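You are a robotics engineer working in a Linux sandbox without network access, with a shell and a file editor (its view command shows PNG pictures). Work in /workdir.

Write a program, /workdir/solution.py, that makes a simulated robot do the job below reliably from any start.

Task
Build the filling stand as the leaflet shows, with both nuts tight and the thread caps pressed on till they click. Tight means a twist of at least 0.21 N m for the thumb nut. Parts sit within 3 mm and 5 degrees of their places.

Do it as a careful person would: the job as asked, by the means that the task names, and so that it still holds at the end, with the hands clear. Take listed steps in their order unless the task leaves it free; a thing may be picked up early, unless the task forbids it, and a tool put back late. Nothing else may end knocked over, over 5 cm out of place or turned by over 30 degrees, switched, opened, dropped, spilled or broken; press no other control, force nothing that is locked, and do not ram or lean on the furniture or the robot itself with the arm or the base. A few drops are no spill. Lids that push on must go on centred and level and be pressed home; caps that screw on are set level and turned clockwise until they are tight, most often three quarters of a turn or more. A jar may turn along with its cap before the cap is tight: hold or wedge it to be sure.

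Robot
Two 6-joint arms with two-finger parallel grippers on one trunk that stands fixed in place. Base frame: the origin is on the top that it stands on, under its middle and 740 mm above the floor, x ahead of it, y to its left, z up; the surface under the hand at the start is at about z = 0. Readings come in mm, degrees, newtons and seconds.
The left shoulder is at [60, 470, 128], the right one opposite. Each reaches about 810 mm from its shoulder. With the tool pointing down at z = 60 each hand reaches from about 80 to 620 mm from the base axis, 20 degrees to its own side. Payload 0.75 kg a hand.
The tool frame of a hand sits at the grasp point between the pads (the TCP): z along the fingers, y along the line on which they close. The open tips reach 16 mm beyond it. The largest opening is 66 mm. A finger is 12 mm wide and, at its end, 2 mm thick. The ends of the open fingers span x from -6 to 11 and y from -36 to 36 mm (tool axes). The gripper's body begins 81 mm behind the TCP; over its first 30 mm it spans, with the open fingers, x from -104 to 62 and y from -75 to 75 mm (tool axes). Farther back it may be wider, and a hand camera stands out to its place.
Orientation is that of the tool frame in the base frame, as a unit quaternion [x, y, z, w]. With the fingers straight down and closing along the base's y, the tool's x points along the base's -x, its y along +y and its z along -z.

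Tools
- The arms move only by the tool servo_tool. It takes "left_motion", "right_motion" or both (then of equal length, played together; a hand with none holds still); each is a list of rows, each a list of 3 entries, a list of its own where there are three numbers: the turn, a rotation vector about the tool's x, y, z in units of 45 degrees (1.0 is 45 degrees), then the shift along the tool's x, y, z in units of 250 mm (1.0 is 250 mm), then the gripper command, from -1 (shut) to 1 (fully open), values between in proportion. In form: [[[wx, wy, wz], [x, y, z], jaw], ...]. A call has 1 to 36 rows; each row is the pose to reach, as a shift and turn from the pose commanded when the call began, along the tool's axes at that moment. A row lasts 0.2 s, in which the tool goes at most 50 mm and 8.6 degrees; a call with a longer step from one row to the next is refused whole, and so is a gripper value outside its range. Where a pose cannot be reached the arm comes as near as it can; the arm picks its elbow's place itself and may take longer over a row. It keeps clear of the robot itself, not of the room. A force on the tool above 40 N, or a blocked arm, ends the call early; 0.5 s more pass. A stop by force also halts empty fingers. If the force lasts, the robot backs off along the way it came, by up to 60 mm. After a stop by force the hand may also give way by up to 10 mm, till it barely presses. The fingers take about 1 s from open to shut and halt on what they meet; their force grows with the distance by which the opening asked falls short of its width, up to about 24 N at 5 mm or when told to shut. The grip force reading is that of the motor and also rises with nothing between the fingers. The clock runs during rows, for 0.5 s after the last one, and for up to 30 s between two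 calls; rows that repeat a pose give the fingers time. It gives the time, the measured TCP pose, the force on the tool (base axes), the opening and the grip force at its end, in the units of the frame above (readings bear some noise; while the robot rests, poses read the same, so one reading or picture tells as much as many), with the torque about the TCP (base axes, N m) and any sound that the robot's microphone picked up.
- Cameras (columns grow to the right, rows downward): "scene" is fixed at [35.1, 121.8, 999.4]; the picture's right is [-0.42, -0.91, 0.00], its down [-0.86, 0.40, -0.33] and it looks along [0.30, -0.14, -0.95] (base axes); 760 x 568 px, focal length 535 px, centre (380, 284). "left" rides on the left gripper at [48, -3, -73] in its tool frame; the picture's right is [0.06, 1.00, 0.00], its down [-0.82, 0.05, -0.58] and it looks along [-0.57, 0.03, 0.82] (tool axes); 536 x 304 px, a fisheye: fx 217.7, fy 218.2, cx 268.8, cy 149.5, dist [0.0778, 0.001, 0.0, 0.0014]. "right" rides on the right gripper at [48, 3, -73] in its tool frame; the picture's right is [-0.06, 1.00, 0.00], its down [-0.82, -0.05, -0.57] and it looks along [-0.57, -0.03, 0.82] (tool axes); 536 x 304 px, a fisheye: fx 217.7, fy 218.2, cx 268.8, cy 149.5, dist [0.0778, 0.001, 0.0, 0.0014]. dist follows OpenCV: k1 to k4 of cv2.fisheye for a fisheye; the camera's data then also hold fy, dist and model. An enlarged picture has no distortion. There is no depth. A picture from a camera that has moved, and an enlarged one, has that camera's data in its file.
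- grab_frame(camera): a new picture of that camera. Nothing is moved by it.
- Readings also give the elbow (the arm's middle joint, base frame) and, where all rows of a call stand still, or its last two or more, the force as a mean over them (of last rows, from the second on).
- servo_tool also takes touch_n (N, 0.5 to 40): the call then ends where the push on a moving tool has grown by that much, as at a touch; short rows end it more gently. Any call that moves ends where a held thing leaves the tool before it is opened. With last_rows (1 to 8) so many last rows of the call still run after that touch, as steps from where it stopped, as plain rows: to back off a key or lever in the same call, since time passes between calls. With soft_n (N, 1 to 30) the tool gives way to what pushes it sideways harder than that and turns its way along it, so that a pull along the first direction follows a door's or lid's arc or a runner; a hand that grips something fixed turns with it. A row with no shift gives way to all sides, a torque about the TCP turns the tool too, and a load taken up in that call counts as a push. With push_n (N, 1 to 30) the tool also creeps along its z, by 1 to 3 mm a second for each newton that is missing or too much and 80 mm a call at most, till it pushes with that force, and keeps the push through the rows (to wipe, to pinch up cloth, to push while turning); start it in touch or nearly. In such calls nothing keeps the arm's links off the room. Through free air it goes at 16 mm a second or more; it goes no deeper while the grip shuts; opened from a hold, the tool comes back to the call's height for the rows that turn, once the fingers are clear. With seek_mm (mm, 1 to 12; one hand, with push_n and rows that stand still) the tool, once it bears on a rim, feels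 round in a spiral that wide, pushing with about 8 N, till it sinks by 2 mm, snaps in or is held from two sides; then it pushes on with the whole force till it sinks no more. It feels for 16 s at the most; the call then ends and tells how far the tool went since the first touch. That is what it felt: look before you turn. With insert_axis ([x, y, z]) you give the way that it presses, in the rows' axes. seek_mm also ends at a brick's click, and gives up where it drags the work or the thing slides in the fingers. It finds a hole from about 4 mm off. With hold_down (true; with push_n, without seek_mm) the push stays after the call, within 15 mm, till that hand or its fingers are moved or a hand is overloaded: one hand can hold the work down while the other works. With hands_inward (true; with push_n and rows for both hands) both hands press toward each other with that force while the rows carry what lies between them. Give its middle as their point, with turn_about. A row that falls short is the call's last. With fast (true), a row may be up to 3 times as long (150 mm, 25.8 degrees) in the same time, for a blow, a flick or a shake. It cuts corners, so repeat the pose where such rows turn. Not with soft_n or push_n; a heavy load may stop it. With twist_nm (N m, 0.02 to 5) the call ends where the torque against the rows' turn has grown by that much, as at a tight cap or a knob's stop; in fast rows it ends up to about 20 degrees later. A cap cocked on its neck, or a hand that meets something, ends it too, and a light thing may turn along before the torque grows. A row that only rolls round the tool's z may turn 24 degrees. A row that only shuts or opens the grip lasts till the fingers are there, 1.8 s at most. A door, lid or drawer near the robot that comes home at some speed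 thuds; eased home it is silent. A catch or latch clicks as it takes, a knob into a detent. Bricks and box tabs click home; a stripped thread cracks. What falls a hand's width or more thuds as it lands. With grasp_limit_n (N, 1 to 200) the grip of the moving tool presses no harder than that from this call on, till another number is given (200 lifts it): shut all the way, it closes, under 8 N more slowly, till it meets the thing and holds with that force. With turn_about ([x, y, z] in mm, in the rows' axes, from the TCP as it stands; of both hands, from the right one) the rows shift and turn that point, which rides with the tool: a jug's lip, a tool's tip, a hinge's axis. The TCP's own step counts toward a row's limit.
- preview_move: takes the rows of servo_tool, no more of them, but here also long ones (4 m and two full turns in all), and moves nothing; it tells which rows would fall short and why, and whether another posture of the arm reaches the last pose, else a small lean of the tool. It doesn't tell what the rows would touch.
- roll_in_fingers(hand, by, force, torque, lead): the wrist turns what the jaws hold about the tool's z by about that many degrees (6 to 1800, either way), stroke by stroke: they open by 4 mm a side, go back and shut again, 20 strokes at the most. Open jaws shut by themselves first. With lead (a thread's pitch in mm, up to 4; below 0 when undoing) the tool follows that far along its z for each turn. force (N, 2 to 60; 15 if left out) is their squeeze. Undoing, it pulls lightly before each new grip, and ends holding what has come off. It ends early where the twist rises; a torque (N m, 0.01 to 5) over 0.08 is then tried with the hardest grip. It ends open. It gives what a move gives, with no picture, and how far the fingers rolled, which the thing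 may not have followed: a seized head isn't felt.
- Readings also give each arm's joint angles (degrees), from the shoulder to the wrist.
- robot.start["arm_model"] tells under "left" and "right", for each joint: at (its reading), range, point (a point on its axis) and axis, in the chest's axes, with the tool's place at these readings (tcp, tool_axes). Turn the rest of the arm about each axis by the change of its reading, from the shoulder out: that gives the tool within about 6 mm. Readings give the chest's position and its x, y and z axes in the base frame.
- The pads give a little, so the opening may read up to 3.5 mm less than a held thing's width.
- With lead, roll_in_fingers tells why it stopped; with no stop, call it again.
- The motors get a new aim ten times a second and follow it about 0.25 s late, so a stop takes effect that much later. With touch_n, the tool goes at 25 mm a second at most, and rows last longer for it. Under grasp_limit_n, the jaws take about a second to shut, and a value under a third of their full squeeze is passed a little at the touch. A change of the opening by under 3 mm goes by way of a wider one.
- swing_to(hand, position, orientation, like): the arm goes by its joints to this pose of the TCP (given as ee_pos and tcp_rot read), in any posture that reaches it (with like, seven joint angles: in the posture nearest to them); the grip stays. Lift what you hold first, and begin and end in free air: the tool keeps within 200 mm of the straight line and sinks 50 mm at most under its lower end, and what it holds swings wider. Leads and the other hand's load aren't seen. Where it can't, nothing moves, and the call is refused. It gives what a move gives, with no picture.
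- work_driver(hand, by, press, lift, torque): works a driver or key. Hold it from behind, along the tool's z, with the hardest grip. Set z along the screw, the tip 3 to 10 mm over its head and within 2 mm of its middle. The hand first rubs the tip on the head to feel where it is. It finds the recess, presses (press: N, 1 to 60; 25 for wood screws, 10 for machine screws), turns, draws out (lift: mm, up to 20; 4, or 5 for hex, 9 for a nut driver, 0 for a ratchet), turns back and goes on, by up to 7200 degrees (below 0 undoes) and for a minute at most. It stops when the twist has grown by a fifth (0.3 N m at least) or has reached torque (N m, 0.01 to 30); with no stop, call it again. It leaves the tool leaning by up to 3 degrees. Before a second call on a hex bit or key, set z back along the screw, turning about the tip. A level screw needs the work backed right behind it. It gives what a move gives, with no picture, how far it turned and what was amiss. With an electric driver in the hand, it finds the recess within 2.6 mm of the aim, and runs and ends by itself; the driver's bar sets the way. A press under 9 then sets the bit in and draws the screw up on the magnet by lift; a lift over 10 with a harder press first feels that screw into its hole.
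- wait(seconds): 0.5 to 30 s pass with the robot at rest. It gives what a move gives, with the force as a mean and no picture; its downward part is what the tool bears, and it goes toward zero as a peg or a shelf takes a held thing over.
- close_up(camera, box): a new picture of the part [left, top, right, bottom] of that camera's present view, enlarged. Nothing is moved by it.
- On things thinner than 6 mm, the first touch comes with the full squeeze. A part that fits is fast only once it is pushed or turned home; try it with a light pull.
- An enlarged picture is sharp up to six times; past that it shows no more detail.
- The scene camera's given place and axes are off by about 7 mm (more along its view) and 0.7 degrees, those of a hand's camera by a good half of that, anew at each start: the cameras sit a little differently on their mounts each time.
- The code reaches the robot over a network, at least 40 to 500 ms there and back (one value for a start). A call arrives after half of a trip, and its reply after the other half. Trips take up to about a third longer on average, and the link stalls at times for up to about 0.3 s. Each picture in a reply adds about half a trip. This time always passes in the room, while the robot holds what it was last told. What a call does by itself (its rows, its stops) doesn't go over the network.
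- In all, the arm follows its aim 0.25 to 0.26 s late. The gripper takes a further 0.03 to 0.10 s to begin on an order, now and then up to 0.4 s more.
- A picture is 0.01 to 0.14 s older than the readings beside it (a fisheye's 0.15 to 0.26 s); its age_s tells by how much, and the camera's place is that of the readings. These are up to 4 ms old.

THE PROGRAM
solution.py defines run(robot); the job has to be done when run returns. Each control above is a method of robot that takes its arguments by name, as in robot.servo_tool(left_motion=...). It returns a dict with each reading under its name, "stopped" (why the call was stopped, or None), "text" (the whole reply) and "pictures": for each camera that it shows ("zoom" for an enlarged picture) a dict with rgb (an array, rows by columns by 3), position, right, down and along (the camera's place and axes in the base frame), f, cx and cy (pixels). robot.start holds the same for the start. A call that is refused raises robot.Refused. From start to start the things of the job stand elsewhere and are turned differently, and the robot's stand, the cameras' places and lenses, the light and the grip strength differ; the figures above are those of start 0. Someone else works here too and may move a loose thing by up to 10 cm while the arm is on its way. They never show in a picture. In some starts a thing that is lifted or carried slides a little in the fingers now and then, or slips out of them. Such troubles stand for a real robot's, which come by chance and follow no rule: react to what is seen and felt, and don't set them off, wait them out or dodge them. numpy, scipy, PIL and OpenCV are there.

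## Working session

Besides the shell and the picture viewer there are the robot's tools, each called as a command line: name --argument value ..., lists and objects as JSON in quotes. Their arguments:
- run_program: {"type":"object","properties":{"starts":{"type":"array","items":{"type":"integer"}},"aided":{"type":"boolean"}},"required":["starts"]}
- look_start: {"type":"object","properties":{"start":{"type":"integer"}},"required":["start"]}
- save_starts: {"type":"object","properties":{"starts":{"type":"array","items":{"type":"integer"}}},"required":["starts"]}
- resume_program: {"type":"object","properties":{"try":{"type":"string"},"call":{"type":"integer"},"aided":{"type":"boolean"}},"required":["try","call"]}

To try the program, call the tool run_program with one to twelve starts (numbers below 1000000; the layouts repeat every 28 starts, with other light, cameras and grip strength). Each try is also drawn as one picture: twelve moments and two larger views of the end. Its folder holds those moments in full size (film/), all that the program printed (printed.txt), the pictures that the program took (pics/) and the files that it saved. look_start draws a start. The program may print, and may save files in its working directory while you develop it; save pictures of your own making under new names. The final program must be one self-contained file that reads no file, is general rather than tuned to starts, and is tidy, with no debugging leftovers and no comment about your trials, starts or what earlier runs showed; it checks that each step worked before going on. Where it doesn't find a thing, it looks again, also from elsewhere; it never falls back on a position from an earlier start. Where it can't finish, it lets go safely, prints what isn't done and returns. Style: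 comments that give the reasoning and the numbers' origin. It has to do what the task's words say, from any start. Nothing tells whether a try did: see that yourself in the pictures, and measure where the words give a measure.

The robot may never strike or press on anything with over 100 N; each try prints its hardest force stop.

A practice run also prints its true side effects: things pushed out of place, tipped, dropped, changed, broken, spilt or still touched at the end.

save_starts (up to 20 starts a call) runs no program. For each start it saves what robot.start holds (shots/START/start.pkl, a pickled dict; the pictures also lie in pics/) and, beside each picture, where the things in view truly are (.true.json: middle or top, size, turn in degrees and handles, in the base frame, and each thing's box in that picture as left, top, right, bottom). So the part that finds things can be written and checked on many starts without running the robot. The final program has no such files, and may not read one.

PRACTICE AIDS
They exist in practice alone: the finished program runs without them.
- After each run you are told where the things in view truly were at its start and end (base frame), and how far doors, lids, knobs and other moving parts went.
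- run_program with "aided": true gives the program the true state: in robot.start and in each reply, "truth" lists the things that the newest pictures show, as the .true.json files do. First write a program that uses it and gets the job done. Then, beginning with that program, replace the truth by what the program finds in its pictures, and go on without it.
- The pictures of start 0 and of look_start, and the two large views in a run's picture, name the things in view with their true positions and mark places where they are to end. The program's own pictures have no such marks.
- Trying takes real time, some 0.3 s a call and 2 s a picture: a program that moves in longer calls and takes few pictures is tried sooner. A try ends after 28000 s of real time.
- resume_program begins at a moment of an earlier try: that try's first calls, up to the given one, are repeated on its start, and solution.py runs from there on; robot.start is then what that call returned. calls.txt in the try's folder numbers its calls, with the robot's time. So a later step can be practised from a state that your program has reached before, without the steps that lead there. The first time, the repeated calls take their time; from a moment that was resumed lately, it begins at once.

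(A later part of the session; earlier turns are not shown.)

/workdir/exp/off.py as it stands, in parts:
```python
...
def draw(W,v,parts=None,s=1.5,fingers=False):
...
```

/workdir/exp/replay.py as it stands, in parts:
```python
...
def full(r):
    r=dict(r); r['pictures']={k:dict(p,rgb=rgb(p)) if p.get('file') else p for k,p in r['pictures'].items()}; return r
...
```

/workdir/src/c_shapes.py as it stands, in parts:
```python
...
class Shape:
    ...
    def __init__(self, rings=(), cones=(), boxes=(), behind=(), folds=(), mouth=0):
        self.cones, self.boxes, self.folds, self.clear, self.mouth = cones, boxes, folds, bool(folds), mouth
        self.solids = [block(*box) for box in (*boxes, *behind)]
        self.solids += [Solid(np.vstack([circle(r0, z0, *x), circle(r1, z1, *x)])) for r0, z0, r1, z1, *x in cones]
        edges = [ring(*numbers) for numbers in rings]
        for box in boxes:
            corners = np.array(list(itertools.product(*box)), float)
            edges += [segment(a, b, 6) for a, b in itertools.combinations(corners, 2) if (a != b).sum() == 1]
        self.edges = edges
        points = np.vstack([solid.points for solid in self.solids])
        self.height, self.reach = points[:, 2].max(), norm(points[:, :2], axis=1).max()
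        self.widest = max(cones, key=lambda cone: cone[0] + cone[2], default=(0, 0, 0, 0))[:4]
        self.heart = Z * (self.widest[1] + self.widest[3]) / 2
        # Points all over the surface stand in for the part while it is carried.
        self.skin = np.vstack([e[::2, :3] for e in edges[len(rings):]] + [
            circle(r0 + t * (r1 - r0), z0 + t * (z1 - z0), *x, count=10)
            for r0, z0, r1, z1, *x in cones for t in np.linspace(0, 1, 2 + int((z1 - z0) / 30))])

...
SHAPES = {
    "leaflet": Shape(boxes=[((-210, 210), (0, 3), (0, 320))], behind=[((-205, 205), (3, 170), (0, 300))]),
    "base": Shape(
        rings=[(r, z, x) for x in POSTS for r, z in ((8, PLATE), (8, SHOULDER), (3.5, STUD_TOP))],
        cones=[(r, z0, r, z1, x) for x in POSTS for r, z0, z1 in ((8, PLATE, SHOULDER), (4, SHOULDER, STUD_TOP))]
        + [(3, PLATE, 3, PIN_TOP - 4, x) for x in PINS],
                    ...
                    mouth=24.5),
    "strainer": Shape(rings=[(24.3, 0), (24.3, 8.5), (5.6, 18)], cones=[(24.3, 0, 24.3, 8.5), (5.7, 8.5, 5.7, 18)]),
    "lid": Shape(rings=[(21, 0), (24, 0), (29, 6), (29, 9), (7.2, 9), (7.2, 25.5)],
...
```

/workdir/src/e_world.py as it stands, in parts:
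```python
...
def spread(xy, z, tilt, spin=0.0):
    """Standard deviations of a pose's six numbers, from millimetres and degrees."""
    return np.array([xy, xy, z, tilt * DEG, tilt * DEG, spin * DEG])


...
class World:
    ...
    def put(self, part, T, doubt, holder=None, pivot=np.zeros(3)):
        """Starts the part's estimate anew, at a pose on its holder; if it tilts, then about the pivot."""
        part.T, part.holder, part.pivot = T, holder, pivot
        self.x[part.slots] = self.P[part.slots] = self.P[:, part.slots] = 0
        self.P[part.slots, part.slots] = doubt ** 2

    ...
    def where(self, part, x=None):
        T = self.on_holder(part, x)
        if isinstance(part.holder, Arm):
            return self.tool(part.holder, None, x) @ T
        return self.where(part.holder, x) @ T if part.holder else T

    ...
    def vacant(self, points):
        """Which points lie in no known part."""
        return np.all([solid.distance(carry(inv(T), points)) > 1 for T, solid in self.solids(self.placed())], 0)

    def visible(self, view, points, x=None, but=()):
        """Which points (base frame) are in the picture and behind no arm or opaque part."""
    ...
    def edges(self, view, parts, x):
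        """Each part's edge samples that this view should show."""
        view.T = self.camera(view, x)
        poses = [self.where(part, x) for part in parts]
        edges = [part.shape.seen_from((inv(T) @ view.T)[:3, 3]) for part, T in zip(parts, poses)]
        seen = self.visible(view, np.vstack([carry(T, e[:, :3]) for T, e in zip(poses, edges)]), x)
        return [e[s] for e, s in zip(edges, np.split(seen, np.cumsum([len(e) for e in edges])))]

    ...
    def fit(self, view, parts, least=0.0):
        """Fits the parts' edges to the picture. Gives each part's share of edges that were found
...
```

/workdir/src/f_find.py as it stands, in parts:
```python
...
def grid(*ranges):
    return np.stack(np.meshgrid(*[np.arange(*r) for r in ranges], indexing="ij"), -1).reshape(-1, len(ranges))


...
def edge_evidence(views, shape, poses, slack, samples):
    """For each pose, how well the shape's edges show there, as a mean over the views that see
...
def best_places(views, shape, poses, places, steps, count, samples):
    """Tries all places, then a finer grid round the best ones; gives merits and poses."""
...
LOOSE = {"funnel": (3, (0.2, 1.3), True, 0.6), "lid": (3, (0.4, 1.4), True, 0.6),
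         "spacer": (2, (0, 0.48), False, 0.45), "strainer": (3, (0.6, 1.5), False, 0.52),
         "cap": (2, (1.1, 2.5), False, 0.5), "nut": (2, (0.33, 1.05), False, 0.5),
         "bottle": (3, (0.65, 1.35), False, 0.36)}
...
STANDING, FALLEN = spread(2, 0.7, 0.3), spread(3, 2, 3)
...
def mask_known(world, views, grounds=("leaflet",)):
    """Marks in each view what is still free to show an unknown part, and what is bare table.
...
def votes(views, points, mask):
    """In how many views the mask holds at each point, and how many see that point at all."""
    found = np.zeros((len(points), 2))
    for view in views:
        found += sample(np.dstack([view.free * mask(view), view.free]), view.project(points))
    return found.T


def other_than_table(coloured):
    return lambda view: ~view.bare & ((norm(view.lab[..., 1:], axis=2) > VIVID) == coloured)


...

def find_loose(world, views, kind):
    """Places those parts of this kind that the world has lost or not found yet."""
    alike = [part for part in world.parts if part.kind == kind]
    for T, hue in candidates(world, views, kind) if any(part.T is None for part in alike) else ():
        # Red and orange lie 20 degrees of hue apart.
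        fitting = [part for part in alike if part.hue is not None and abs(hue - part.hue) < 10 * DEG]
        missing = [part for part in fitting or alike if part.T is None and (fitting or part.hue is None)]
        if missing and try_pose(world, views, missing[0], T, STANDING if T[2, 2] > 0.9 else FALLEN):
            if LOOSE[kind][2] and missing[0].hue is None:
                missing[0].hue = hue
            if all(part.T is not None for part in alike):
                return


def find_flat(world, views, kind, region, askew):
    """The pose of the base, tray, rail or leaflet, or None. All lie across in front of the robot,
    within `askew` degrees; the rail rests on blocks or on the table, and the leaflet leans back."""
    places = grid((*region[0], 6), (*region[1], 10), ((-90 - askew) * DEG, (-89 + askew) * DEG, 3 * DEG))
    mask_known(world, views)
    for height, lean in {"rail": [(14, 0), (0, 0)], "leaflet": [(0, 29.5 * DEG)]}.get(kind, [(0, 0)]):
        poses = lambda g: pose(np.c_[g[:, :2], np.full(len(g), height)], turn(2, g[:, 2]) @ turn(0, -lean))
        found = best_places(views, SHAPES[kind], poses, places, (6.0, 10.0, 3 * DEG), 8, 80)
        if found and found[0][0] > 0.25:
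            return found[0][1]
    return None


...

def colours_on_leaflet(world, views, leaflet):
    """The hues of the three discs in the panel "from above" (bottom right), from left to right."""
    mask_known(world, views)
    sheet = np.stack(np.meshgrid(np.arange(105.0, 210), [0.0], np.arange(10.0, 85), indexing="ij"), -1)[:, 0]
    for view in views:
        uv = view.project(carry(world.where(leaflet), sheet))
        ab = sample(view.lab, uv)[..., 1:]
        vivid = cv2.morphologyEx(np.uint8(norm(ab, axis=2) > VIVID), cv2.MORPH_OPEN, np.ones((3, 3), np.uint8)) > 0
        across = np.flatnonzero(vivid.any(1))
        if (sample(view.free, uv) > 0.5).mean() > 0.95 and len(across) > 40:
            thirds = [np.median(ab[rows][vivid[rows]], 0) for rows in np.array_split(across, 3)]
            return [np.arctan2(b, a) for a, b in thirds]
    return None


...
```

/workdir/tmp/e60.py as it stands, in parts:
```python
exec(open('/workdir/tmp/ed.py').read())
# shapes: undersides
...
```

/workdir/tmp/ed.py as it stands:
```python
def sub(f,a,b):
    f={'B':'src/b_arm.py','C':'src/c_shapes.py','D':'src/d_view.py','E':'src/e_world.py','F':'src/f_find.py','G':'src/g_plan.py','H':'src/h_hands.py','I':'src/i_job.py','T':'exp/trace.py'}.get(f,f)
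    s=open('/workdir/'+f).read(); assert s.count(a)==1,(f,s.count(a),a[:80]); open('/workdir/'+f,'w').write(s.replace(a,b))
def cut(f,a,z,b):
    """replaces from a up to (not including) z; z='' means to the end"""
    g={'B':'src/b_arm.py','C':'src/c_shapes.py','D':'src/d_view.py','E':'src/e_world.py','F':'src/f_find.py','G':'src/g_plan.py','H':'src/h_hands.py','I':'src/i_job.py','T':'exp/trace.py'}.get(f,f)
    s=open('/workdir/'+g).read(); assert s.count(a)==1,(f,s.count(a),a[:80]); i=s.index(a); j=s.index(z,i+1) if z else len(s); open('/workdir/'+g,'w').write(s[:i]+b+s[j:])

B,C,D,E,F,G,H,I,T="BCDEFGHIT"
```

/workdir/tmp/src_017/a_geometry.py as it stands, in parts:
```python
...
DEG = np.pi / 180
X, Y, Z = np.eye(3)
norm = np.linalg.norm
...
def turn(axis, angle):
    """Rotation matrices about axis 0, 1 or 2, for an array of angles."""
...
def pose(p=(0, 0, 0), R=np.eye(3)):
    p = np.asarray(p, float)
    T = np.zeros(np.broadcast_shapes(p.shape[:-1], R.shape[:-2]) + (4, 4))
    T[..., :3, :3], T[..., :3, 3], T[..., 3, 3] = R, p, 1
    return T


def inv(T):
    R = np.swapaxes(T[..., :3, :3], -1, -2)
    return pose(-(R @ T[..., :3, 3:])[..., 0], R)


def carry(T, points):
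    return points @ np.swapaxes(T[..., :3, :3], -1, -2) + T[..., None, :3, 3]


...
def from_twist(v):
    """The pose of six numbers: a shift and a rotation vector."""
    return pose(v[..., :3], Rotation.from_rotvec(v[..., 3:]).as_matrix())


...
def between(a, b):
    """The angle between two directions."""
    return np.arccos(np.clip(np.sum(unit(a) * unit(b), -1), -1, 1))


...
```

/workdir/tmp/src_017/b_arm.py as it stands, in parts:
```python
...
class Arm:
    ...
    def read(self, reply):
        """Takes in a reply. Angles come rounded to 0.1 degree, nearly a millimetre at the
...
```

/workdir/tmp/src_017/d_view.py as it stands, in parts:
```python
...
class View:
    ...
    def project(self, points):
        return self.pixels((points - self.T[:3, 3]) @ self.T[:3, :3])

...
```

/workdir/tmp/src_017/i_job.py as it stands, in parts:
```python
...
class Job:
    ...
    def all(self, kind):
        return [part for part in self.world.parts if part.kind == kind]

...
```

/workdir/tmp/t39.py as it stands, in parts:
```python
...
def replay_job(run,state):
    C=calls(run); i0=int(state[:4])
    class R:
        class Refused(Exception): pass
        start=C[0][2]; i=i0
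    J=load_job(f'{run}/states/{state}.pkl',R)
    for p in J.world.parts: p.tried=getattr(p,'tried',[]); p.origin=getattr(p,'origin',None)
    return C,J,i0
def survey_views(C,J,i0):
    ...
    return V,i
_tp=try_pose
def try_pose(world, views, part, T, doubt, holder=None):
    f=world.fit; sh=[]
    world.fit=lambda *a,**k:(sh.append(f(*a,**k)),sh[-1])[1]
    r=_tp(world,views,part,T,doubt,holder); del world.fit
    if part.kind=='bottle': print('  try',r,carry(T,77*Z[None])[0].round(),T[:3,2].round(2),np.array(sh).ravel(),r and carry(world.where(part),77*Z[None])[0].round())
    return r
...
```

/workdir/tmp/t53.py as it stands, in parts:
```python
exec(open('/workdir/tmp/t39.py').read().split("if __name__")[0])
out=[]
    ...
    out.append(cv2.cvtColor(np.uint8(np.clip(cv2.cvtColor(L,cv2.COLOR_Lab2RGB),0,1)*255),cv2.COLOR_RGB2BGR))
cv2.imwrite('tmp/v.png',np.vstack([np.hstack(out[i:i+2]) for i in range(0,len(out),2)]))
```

```bash
cd /workdir; cat > tmp/e61.py <<'E'
exec(open('/workdir/tmp/ed.py').read())
cut(F,'def try_pose(','def find_loose','''def try_poses(world, views, part, poses, doubt, holder=None):
    """Places a part at the best of these poses, as fitted in the six pictures that show it largest;
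    a later pose has to be clearly better. True poses show over half of their edges (a bottle 0.4),
    poses where there is nothing a third at the most."""
    x, P, to_beat = world.x, world.P, 0.34 if part.shape.clear else 0.45
    best = x, P, None
    for T in poses:
        world.x, world.P = x.copy(), P.copy()
        world.put(part, T, doubt, holder)
        heart = carry(world.where(part), part.shape.heart[None])
        near = sorted((v for v in views if world.visible(v, heart, but=[part])[0]), key=lambda v: norm(v.T[:3, 3] - heart) / v.f)
        shares = np.array([world.fit(view, [part])[0] for view in near[:6]])
        if np.isfinite(shares).any() and np.nanmedian(shares) > to_beat:
            best, to_beat = (world.x, world.P, T), np.nanmedian(shares) + 0.04
    world.x, world.P, part.T = best
    return part.T is not None


''')
sub(F,'try_pose(world, views, missing[0], T, STANDING','try_poses(world, views, missing[0], [T], STANDING')
cut(F,'def find_flat(','def colours_on_leaflet','''def flat_poses(world, views, kind, region, askew):
    """Where the base, tray, rail or leaflet may be. All lie across in front of the robot, within
    `askew` degrees; the rail rests on blocks or on the table, and the leaflet leans back."""
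    places = grid((*region[0], 6), (*region[1], 10), ((-90 - askew) * DEG, (-89 + askew) * DEG, 3 * DEG))
    for height, lean in {"rail": [(14, 0), (0, 0)], "leaflet": [(0, 29.5 * DEG)]}.get(kind, [(0, 0)]):
        mask_known(world, views)
        poses = lambda g: pose(np.c_[g[:, :2], np.full(len(g), height)], turn(2, g[:, 2]) @ turn(0, -lean))
        found = best_places(views, SHAPES[kind], poses, places, (6.0, 10.0, 3 * DEG), 8, 80)
        if found and found[0][0] > 0.25:
            yield found[0][1]


def random_landings(world, views, part):
    """Poses in which a part may have come to rest after a drop: its lowest point is within 40 mm of the table."""
    shape, dice = part.shape, world.dice
    spots = part.fell[:3, 3] * [1, 1, 0] + grid((-160, 160, 5), (-160, 160, 5), (4, 70, 5))
    if shape.boxes:                             # too long to roll or tumble, it only tilts
        spots, turns = spots[norm(spots[:, :2] - part.fell[:2, 3], axis=1) < 80], np.array([20, 3, 8]) * DEG
    else:
        yes, seen = votes(views, spots, other_than_table(part.hue is not None))
        spots, turns = spots[yes > 0.3 + 0.6 * seen], 10
    spots = spots[world.vacant(spots)]
    spots = np.resize(spots, (min(300 * len(spots), 80000), 3))
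    R = part.fell[:3, :3] @ Rotation.from_rotvec(dice.normal(size=(len(spots) + 1, 3)) * turns).as_matrix()[1:]
    return pose(spots + dice.uniform(-2.5, 2.5, spots.shape), R) @ pose(-shape.heart)


def fallen_poses(world, views, part):
    """Where a part that has dropped may be. It may lie any way up and on other things, so many
    random poses are tried, and the best ones each climb on ever sharper edges."""
    shape, about = part.shape, pose(part.shape.heart)
    mask_known(world, views, ("leaflet", "base"))
    squares = ((shape.skin - shape.heart) ** 2).mean(0)
    steps = 1 / np.r_[1, 1, 1, np.sqrt(squares.sum() - squares)]        # each moves the skin by about a millimetre

    def merits(poses, slack):
        lowest = (poses[:, 2, :3].astype(np.float32) @ shape.skin.T.astype(np.float32)).min(1) + poses[:, 2, 3]
        resting, merit = (lowest > -1.5 - slack / 2) & (lowest < 40), np.zeros(len(poses))
        if resting.any():
            merit[resting] = edge_evidence(views, shape, poses[resting], slack, 64 if shape.boxes else 40)
        return merit

    poses = random_landings(world, views, part)
    merit = merits(poses, 4)
    for slack, count in ((4, 300), (3, 200), (2.5, 120), (2, 60), (1.5, 30), (1, 20), (1, 12)) if len(poses) else ():
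        parents = poses[np.argsort(-merit)[:count], None]
        twists = world.dice.normal(size=(len(parents) * 40, 6)) * 0.6 * slack * steps
        twists[::40] = 0
        broods = parents @ about @ from_twist(twists).reshape(-1, 40, 4, 4) @ inv(about)
        merit = merits(broods.reshape(-1, 4, 4), slack).reshape(-1, 40)
        poses, merit = broods[np.arange(len(broods)), merit.argmax(1)], merit.max(1)
    return [T for T in poses[np.argsort(-merit)] if world.vacant(carry(T, (shape.skin + shape.heart) / 2)).all()][:3]


''')
sub(C,'self.heart = Z * (self.widest[1] + self.widest[3]) / 2','self.heart = Z * (sum(boxes[0][2]) if boxes else self.widest[1] + self.widest[3]) / 2')
E
python3 tmp/e61.py; grep -n "heart" src/*.py | cut -c1-170; cat > tmp/t54.py <<'E'
# test of fallen_poses on the drop runs: RUN KINDS
exec(open('/workdir/tmp/t39.py').read().split("_tp=try_pose")[0])
kinds=sys.argv[2].split(',')
for run in sys.argv[1].split(','):
  run='runs/018_start'+run
  states=sorted(os.listdir(run+'/states'))
  for si,state in enumerate(states):
    if not set(kinds)&set((('lid', 'nut', 'cap', 'strainer', 'tray'), ('funnel', 'spacer', 'rail'))[si]): continue
    C,J,i0=replay_job(run,state[:-4]); V,i=survey_views(C,J,i0); W=J.world; views=V[1:]
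    ttr=[r['truth'] for n,k,r,t in C[i0:i] if isinstance(r,dict) and r.get('truth')]; tr=sum(ttr,[])
    for p in W.parts: p.seat=p.fell=None
    if si==1: J.tray.T=None
    lost=[p for p in W.parts if p.T is None and hasattr(p,'last') and p.kind in kinds and (si==0 or p.kind in('funnel','spacer','rail'))]
    for v in V: W.fit(v,[p for p in (J.base,J.rail) if p.T is not None],0.4)
    if si==1 and 'rail' in kinds:
        J.tray.fell=pose(J.tray.last,turn(2,-90*DEG)); try_poses(W,views,J.tray,fallen_poses(W,views,J.tray),FALLEN/2+spread(0,0,0,1))
    for k in LOOSE:
        if k in kinds or (k in('lid','funnel') and set(kinds)&{'lid','funnel'}): find_loose(W,views,k)
    for p in lost:
        q=p
        if not p.shape.boxes:
            al=[a for a in W.parts if a.kind==p.kind and (p.hue is None or a is p)]
            q=min(al,key=lambda a: 100 if a.T is None else norm(W.where(a)[:2,3]-p.last[:2]))
        old=None if q.T is None else W.where(q); keep=(q.T,W.x.copy(),W.P.copy())
        q.T=None; q.fell=pose(p.last+[20,20,0],turn(2,-90*DEG)); t=time.time(); P=fallen_poses(W,views,q); t=time.time()-t
        d=lambda T: None if T is None else '%s/%d'%(np.int_(carry(T,q.shape.height/2*Z[None])[0].round()),round(between(T[:3,2],Z)/DEG))
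        f=W.fit; SH=[]; put=W.put
        W.put=lambda *a,**k:(SH.append([]),put(*a,**k))[1]
        W.fit=lambda *a,**k:(SH[-1].append(f(*a,**k)),SH[-1][-1])[1]
        try_poses(W,views,q,([] if old is None else [old])+P,FALLEN/2+spread(0,0,0,1)*bool(q.shape.boxes)); del W.fit,W.put
        new=None if q.T is None else W.where(q); ref=new if new is not None else old if old is not None else q.fell
        c=[(x['centre'],x['tilt']) for x in tr if x['name'].endswith(p.kind) and norm(x['centre'][:2]-ref[:2,3])<100]
        c=min(c,key=lambda x:norm(x[0][:2]-ref[:2,3]),default=None)
        print(run[-1],p.kind,'t%.0f'%t,'std',d(old),'rnd',[d(T).split('/')[1] for T in P],'new',d(new),'true',c,np.array([np.nanmedian(s) if s else 0 for s in SH]),flush=True)
        if not q.shape.boxes: q.T,W.x,W.P=keep; q.pivot=np.zeros(3)
E
export OMP_NUM_THREADS=1; time python3 tmp/t54.py 4,6 tray,rail,funnel,strainer,lid,nut 2>&1 | cut -c1-200
```

```text
src/c_shapes.py:68:        self.heart = Z * (sum(boxes[0][2]) if boxes else self.widest[1] + self.widest[3]) / 2
src/f_find.py:24:    eye = shape.heart + turn(2, azimuth * 20 * DEG) @ turn(1, -elevation * 20 * DEG) @ X * 600
src/f_find.py:43:        eyes = -np.einsum("nij,ni->nj", T[:, :3, :3], T[:, :3, 3]) - shape.heart
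src/f_find.py:166:        hearts = carry(poses(places), shape.heart[None])[:, 0]
src/f_find.py:167:        yes, seen = votes(views, hearts, likely)
src/f_find.py:169:        for merit, T in best_places(views, shape, poses, places[keep[world.vacant(hearts[keep])]], steps, 15, 32):
src/f_find.py:172:                    and world.vacant(carry(T, (shape.skin + shape.heart) / 2)).all()):
src/f_find.py:185:        heart = carry(world.where(part), part.shape.heart[None])
src/f_find.py:186:        near = sorted((v for v in views if world.visible(v, heart, but=[part])[0]), key=lambda v: norm(v.T[:3, 3] - heart) / v.f)
src/f_find.py:232:    return pose(spots + dice.uniform(-2.5, 2.5, spots.shape), R) @ pose(-shape.heart)
src/f_find.py:238:    shape, about = part.shape, pose(part.shape.heart)
src/f_find.py:240:    squares = ((shape.skin - shape.heart) ** 2).mean(0)
src/f_find.py:259:    return [T for T in poses[np.argsort(-merit)] if world.vacant(carry(T, (shape.skin + shape.heart) / 2)).all()][:3]
src/h_hands.py:35:        x, y, z = carry(inv(camera) @ self.world.where(part), part.shape.heart[None])[0]
4 tray t12 std None rnd ['17', '17', '17'] new [ 386 -115   19]/17 true ([397.0, -116.0, 19.0], 18) [0.9  0.9  0.91]
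4 lid t6 std [87  3 12]/0 rnd ['3', '3', '3'] new [87  3 12]/0 true None [0.96 0.96 0.96 0.96]
4 lid t7 std [523 178  12]/0 rnd ['1', '2', '2'] new [523 178  11]/0 true ([536.0, 176.0, 13.0], 0) [0.82 0.81 0.82 0.82]
4 lid t5 std [124 212  13]/0 rnd ['3', '2', '2'] new [124 212  12]/0 true ([137.0, 212.0, 13.0], 0) [0.95 0.95 0.95 0.95]
4 strainer t7 std [ 376 -449    9]/0 rnd ['162', '159', '160'] new [ 376 -448   10]/1 true ([385.0, -449.0, 9.0], 0) [0.82 0.72 0.64 0.72]
4 strainer t7 std [ 275 -318    9]/0 rnd ['171', '161', '161'] new [ 275 -318   10]/1 true ([285.0, -318.0, 9.0], 0) [0.86 0.86 0.81 0.82]
4 strainer t7 std [ 536 -395    9]/0 rnd ['178', '176', '175'] new [ 536 -395    9]/1 true ([546.0, -397.0, 9.0], 0) [0.8  0.66 0.69 0.67]
4 nut t8 std [ 227 -121    8]/0 rnd ['4', '5', '2'] new [ 227 -121    8]/1 true None [0.96 0.93 0.91 0.94]
4 nut t7 std [430 223   8]/0 rnd ['6', '6', '9'] new [430 222   9]/1 true None [0.94 0.95 0.95 0.89]
4 rail t11 std None rnd ['1', '3', '62'] new [ 450 -103    4]/0 true ([462.0, -104.0, 4.0], 0) [0.81 0.81 0.53]
4 funnel t5 std [284 149  39]/0 rnd ['1', '1', '1'] new [284 149  40]/1 true ([296.0, 149.0, 39.0], 0) [0.96 0.93 0.93 0.94]
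4 funnel t7 std [126 -94  39]/0 rnd ['1', '1', '1'] new [126 -94  38]/1 true ([137.0, -93.0, 39.0], 0) [0.75 0.76 0.76 0.76]
6 tray t9 std None rnd ['3', '5', '3'] new [ 348 -175   27]/2 true ([347.0, -180.0, 25.0], 0) [0.99 0.99 0.98]
6 lid t6 std [383 177  12]/0 rnd ['1', '2', '2'] new [383 177  12]/1 true ([384.0, 171.0, 13.0], 0) [0.97 0.94 0.96 0.94]
6 lid t5 std [182  57  16]/0 rnd ['179', '177', '178'] new [181  56  20]/1 true None [0.75 0.74 0.75 0.73]
6 strainer t5 std [ 458 -363   10]/0 rnd ['173', '174', '173'] new [ 457 -363   12]/2 true ([456.0, -369.0, 9.0], 0) [0.84 0.81 0.84 0.81]
6 strainer t4 std [ 556 -527    9]/0 rnd ['172', '177', '176'] new [ 556 -527    9]/1 true ([553.0, -533.0, 9.0], 0) [0.78 0.58 0.66 0.66]
6 nut t6 std [ 138 -149    8]/0 rnd ['1', '2', '0'] new [ 138 -149    9]/1 true None [0.96 0.95 0.95 0.95]
6 nut t5 std [ 138 -149    8]/0 rnd ['4', '1', '5'] new [ 138 -149    9]/1 true None [0.96 0.95 0.95 0.92]
6 rail t8 std None rnd ['0', '1', '2'] new [ 445 -159    5]/0 true ([444.0, -164.0, 4.0], 180) [0.88 0.89 0.88]
6 funnel t5 std [246 144  39]/0 rnd ['1', '0', '1'] new [246 143  40]/0 true ([246.0, 139.0, 39.0], 0) [0.96 0.96 0.96 0.96]
real	3m57.292s
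user	3m51.285s
sys	0m0.894s
```

```bash
cd /workdir; export OMP_NUM_THREADS=1; cat > tmp/t55.py <<'E'
exec(open('/workdir/tmp/t39.py').read().split("_tp=try_pose")[0])
out=[]
for run,kind,xy in (('6','lid',(182,57)),('8','lid',(146,259)),('6','nut',(110,-60)),('3','nut',(360,-255))):
    run='runs/018_start'+run; state=sorted(os.listdir(run+'/states'))[0]
    C,J,i0=replay_job(run,state[:-4]); V,i=survey_views(C,J,i0); W=J.world; views=V[1:]
    for v in V: W.fit(v,[p for p in (J.base,J.rail) if p.T is not None],0.4)
    q=[p for p in W.parts if p.kind==kind and p.T is None][0]; q.fell=pose([*xy,100]); q.hue=q.hue
    P=fallen_poses(W,views,q); try_poses(W,views,q,P,FALLEN/2); T=W.where(q); print(kind,T[:3,3],between(T[:3,2],Z)/DEG,[round(between(p[:3,2],Z)/DEG) for p in P])
    h=carry(T,q.shape.heart[None]); near=sorted((v for v in views if W.visible(v,h,but=[q])[0]),key=lambda v:norm(v.T[:3,3]-h)/v.f)[:4]; row=[]
    for v in near:
        s=W.fit(v,[q]); z=300/(v.f*80/norm(v.T[:3,3]-h)); im=draw(W,v,[q],z); c=np.int_((v.project(h)[0]+.5)*z); im=cv2.copyMakeBorder(im,200,200,200,200,0)[c[1]+50:c[1]+350,c[0]+50:c[0]+350]
        cv2.putText(im,'%.2f'%s[0],(5,20),0,.7,(0,255,255),2); row.append(im)
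    out.append(np.hstack(row+[np.zeros((300,300,3),np.uint8)]*(4-len(row))))
cv2.imwrite('tmp/v.png',np.vstack(out))
E
rm -f tmp/v.png; python3 tmp/t55.py
```

```text
lid [179.77  54.34  26.89] 178.32969439564704 [178, 178, 177]
lid [139.61 255.61  25.59] 144.40982257069703 [143, 143, 145]
nut [107.   -66.14  16.56] 179.1210465593811 [175, 172, 174]
nut [ 217.24 -130.61    0.52] 4.602074985698126 [8, 4, 7]
```

View /workdir/tmp/v.png

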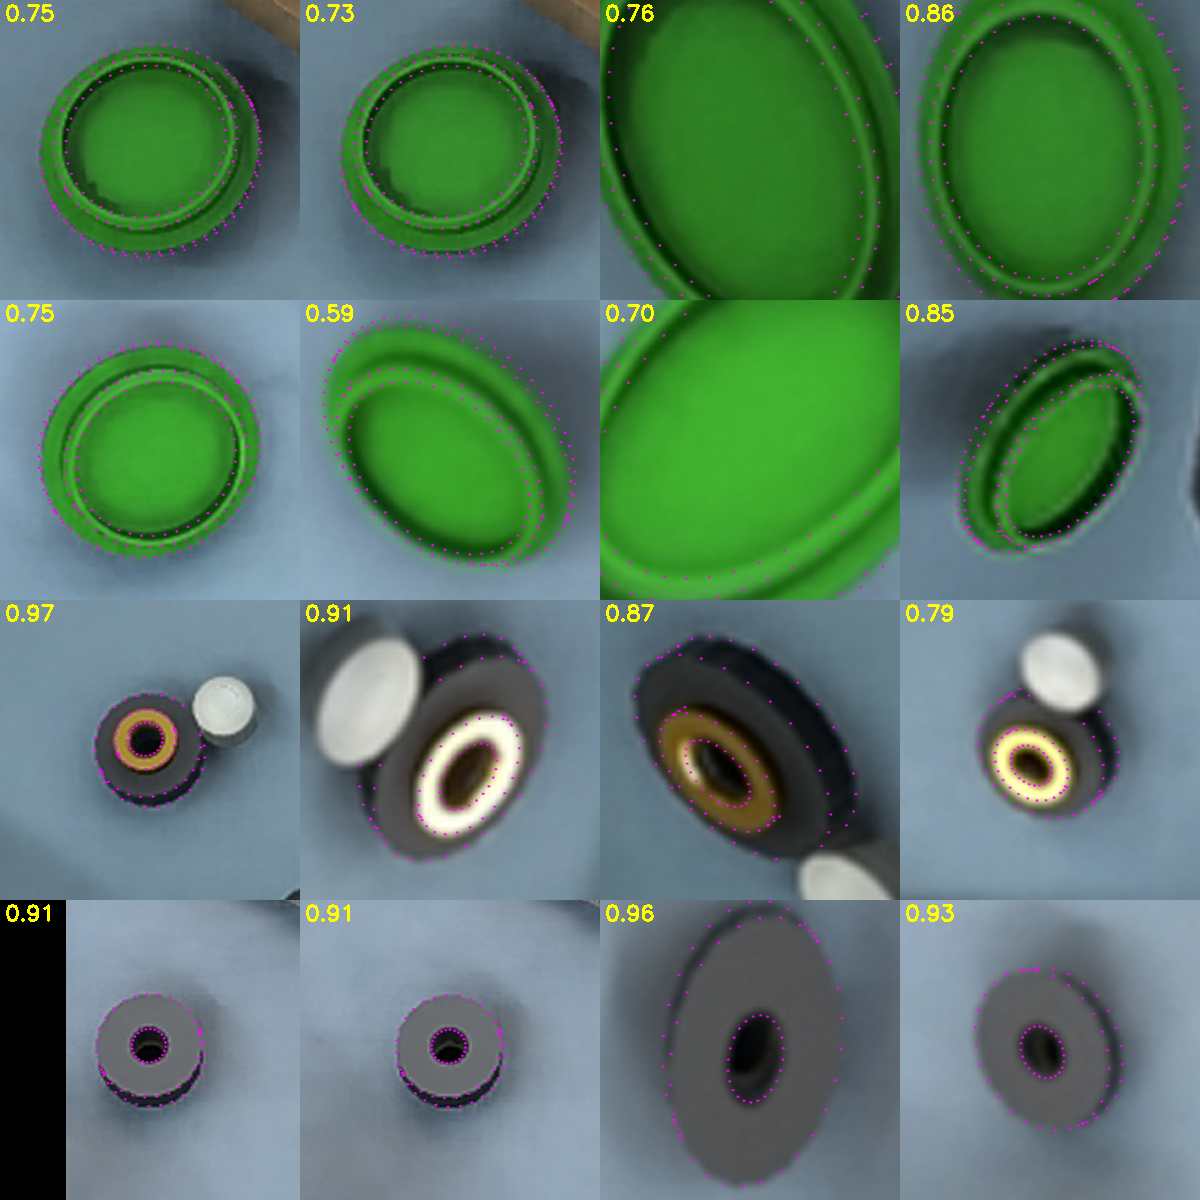

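```bash
cd /workdir; wc -l src/*; cat src/i_job.py
```

```text
    82 src/a_geometry.py
   186 src/b_arm.py
   160 src/c_shapes.py
    70 src/d_view.py
   288 src/e_world.py
   293 src/f_find.py
   254 src/g_plan.py
   305 src/h_hands.py
   225 src/i_job.py
  1863 total


# ----------------------------------------------------------------------------------------- job

STEPS = ("tray", "bottle", "spacer", "rail", "nut", "cap", "funnel", "strainer", "lid")      # as on the leaflet
FLAT = ("base", "tray", "rail")
# Where the hands look from: x, y, z of the TCP, then heading, lean and roll. Each spot of the
# table shows from three sides or more, and the fingers pass over the finished stand.
LOOKOUTS = {
    "right": [(230, -300, 330, 35, 10, 0), (340, -230, 320, 125, 0, 0), (290, -110, 310, 70, 25, 0),
              (300, -220, 360, 20, 5, -20), (340, -270, 320, -50, 0, 0), (400, -400, 320, 10, 10, 0),
              (210, -400, 320, -60, 0, 0), (200, -240, 310, 165, 0, 0)],
    "left": [(340, 220, 320, -20, 5, 0), (420, 230, 320, 0, 15, 0), (290, 110, 310, -70, 20, 0),
             (230, 140, 350, -25, 10, -15), (210, 210, 320, -150, 0, 0)]}
MOVED = spread(45, 0, 0, 9)         # by someone else
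NUT_HOME = SHOULDER + 50 + 8        # on the post's shoulder stand the spacer and the rail


class Job:
    """Finds the things and goes through the leaflet's steps."""

    def __init__(self, robot):
        self.robot, self.hands = robot, Hands(robot)
        self.world, self.arms = self.hands.world, self.hands.arms
        self.base, self.tray, self.rail, self.leaflet = map(self.world.add, (*FLAT, "leaflet"))
        for kind, (count, *_) in LOOSE.items():
            for _ in range(count):
                self.world.add(kind)
        self.hues, self.surveys, self.plan = None, 0, None

    def all(self, kind):
        return [part for part in self.world.parts if part.kind == kind]

    def pictures(self):
        """The table from the scene camera, whole and in six tiles, and from the free hands.
        Every survey looks from somewhat other places than the one before."""
        hands = self.hands
        for arm in self.arms:
            hands.park(arm)
        scene = [self.world.view(self.robot.grab_frame(camera="scene")["pictures"]["scene"])]
        for x, y in itertools.product((190, 510), (-410, -115, 180)):
            scene.append(hands.overlook(np.array(list(itertools.product((x - 150, x + 150), (y - 140, y + 140), (0, 60)))), 0))
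        close, aside = [], np.sin(2.0 * self.surveys)
        for arm in self.arms:
            for x, y, z, heading, lean, roll in () if arm.load else LOOKOUTS[arm.side]:
                with contextlib.suppress(Trouble):
                    arm.opening = WIDEST
                    hands.travel(arm, pose([x - 30 * abs(aside), y, z], pointing_down((heading + 20 * aside) * DEG, lean * DEG, roll * DEG)))
                    close.append(hands.snap(arm, [110, 0, 426, 130]))
        self.surveys += 1
        return scene, close

    def recheck(self, views, parts):
        """Loses the parts that no longer show where they were; gives those that had been seated."""
        seated = []
        for part in parts:
            if part.T is not None and not isinstance(part.holder, Arm) and not (part.holder and part.sure):
                T, holder, part.T = self.world.on_holder(part), part.holder, None
                doubt = MISSED / 2 if holder else FALLEN if T[2, 2] < 0.9 else STANDING + spread(0, 0, 0, 1) * bool(part.shape.boxes)
                if not holder and T[2, 2] >= 0.9 and not part.shape.boxes:
                    T = pose(T[:3, 3] * [1, 1, 0])      # or the errors of one survey after another would add up
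                if not try_pose(self.world, views, part, T, doubt, holder) and part.seated:
                    seated.append((part, T, holder))
            part.sure = True
        return seated

    def calibrate(self, scene, close):
        """Base, tray and rail have long sharp edges. Fitting them in all pictures tells the errors
        of the cameras and arms. Pictures that show most go first, and misfits get further turns."""
        world = self.world
        flat = [part for part in world.placed() if part.kind in FLAT and not isinstance(part.holder, Arm)]
        views = pending = scene + sorted(close, key=lambda view: -sum(map(len, world.edges(view, flat, world.x))))
        for _ in range(3):
            pending = [view for view in pending if (world.fit(view, flat, 0.4) < 0.4).any()]
        if self.surveys == 1:
            world.P *= 4            # the first fits were made about a poor guess, so they count for less
            for view in views:
                world.fit(view, flat, 0.4)

    def survey(self):
        """Looks at the whole table: checks what is known, and searches for what isn't."""
        world, (scene, close) = self.world, self.pictures()
        views = scene[1:] + close
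        flat = [self.base, self.tray, self.rail]
        were = {part: world.where(part)[:2, 3] for part in flat if part in world.placed()}
        built = self.tray.holder is self.base
        for doubt in (MOVED / 3, MOVED) * built:
            world.refit(scene[0], [part for part in world.stand() if not part.shape.clear], doubt, 0)
        seated = self.recheck(scene, flat[built:])
        self.base.sure = True
        for part in flat:
            if part.T is None:
                # A thing that was seen before has been moved by 100 mm at the most.
                region = were[part][:, None] + [-130, 130] if part in were else ((180, 620), (-320, 100))
                T = find_flat(world, scene[:1], part.kind, region, 24 if self.surveys == 1 else 90)
                if T is not None:
                    world.put(part, T, spread(10, 0.5 if part is self.rail else 0.1, 0.05, 2))
                    part.seated = False
        if self.base.T is None:
            raise Trouble("the base is not to be seen")
        self.calibrate(scene, close)
        if self.leaflet.T is None:
            T = find_flat(world, scene[:1] + close[:3], "leaflet", self.base.T[:2, 3:] + [[180, 330], [-140, 140]], 24)
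            if T is not None:
                world.put(self.leaflet, T, spread(3, 1, 1, 1))
                world.fit(scene[0], [self.leaflet])
        seated += self.recheck(views, [part for part in world.parts if part.kind in LOOSE])
        for kind in LOOSE:
            find_loose(world, views, kind)
        # A part that was felt to be down in its seat, and is nowhere else, is merely hidden there.
        for part, T, holder in seated:
            part.seated = part.T is None
            if part.seated:
                world.put(part, T, MISSED / 4, holder)
        if self.hues is None and self.leaflet.T is not None:
            self.hues = colours_on_leaflet(world, views, self.leaflet)
        world.clutter = Clutter(world, views)

    def by_colour(self, kind):
        """Funnels or lids in the order of the leaflet's colours, from left to right."""
        parts = sorted(self.all(kind), key=lambda part: part.hue)
        return [parts[rank] for rank in np.argsort(np.argsort(self.hues))]

    def seats(self, kind):
        """Where the parts of a step go. The heights are those at which the parts come to rest."""
        at = lambda x, z: pose([x, 0, z])
        if kind in ("funnel", "lid"):
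            holders = [self.rail] * 3 if kind == "funnel" else self.by_colour("funnel")
            places = [at(x, -23) for x in POCKETS] if kind == "funnel" else [at(0, 71.5)] * 3
            return [Seat(holder, T, [part]) for holder, T, part in zip(holders, places, self.by_colour(kind))]
        places = {"tray": [(self.base, at(0, PLATE))], "bottle": [(self.tray, at(x, 4)) for x in POCKETS],
                  "spacer": [(self.base, at(x, SHOULDER)) for x in POSTS], "rail": [(self.base, at(0, SHOULDER + 50))],
                  "nut": [(self.base, at(x, NUT_HOME + RUN_DOWN)) for x in POSTS],
                  "cap": [(self.base, at(x, STUD_TOP - 10)) for x in POSTS],
                  "strainer": [(funnel, at(0, 58)) for funnel in self.all("funnel")]}[kind]
        return [Seat(holder, T, self.all(kind)) for holder, T in places]

    def advance(self, kind):
        """Does the next thing that this step needs; tells whether the step is complete."""
        world, hands = self.world, self.hands
        needed = [self.base, self.leaflet] + self.all(kind)
        if not all(part.sure for part in world.parts) or any(part.T is None for part in needed) or (kind == "funnel" and not self.hues):
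            self.survey()
            return False
        if self.plan and self.plan.arm.load:
            # What would not go in gets one more go, then is set down to be taken anew.
            plan, self.plan = self.plan, self.set_down(self.plan)
            hands.place(plan)
            return False
        for nut in self.all("nut"):
            if nut.seated and not nut.fast:
                hands.tighten(nut, NUT_HOME)
                return False
        seats = [seat for seat in self.seats(kind) if not any(p.seated and p is occupant(world, seat) for p in seat.takers)]
        if seats:
            self.plan = choose(world, seats)
            hands.pick(self.plan)
            hands.place(self.plan)
        return not seats

    def set_down(self, plan):
        """The plan with the part's old place for a seat, or else the nearest free spot of the table."""
        world, part = self.world, plan.part
        spots = [] if part.shape.boxes else free_spots(world, part, world.where(part)[None, :3, 3], 12)
        if world.vacant(carry(part.origin, part.shape.skin)).all():
            spots.insert(0, Seat(None, part.origin, [part]))
        costs = [Grasps(world, plan.arm, part, spot.T, None, False).costs[plan.grip] for spot in spots]
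        merits = [max(cost.min(), 2 * RELAY) for cost in costs]
        if not np.isfinite(merits).any():
            return plan
        return plan._replace(seat=spots[np.argmin(merits)], place_spin=costs[np.argmin(merits)].argmin())

    def draw_back(self):
        """After a trouble, any hand that is low goes straight up."""
        for arm in self.arms:
            with contextlib.suppress(Trouble):
                if not arm.load and arm.opening < 1:
                    arm.grip(min(arm.width + 14, WIDEST))
                if self.world.tool(arm)[2, 3] < 290:
                    self.hands.lift(arm, min(310 - self.world.tool(arm)[2, 3], 60 if self.surveys else 200))

    def step(self, kind):
        """Works at a step until it is complete. If the same trouble comes twice running, the model
        may be wrong, so the table is surveyed again; after five times it is given up."""
        troubles = []
        for _ in range(26):
            try:
                if self.advance(kind):
                    return True
            except (Trouble, ValueError, IndexError, self.robot.Refused) as trouble:
                print(f"{kind}: {trouble}")
                troubles.append(str(trouble))
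                self.draw_back()
                if troubles[-5:] == troubles[-1:] * 5:
                    break
                self.base.sure &= troubles[-2:] != troubles[-1:] * 2
        return False

    def lids_are_on(self):
        """A last look from above, since a hand may have knocked one lid while it set the next."""
        with contextlib.suppress(Trouble):
            for arm in self.arms:
                self.hands.park(arm)
            for lid in self.all("lid"):
                view = self.hands.overlook(carry(self.world.where(lid), lid.shape.skin), 25)
                lid.sure = self.world.refit(view, [lid], MISSED / 4, SEEN) >= SEEN
        return self.step("lid")

    def build(self):
        for arm in self.arms:
            arm.regain_aim()
        self.draw_back()
        undone = list(itertools.dropwhile(self.step, STEPS))
        if not undone and not self.lids_are_on():
            undone = ["lid"]
        for arm in self.arms:
            with contextlib.suppress(Trouble):
                if arm.load:
                    self.hands.place(self.set_down(self.plan))
                self.hands.park(arm)
        print("Not done: " + ", ".join(undone) if undone else "The filling stand is built.")


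def run(robot):
    Job(robot).build()
```

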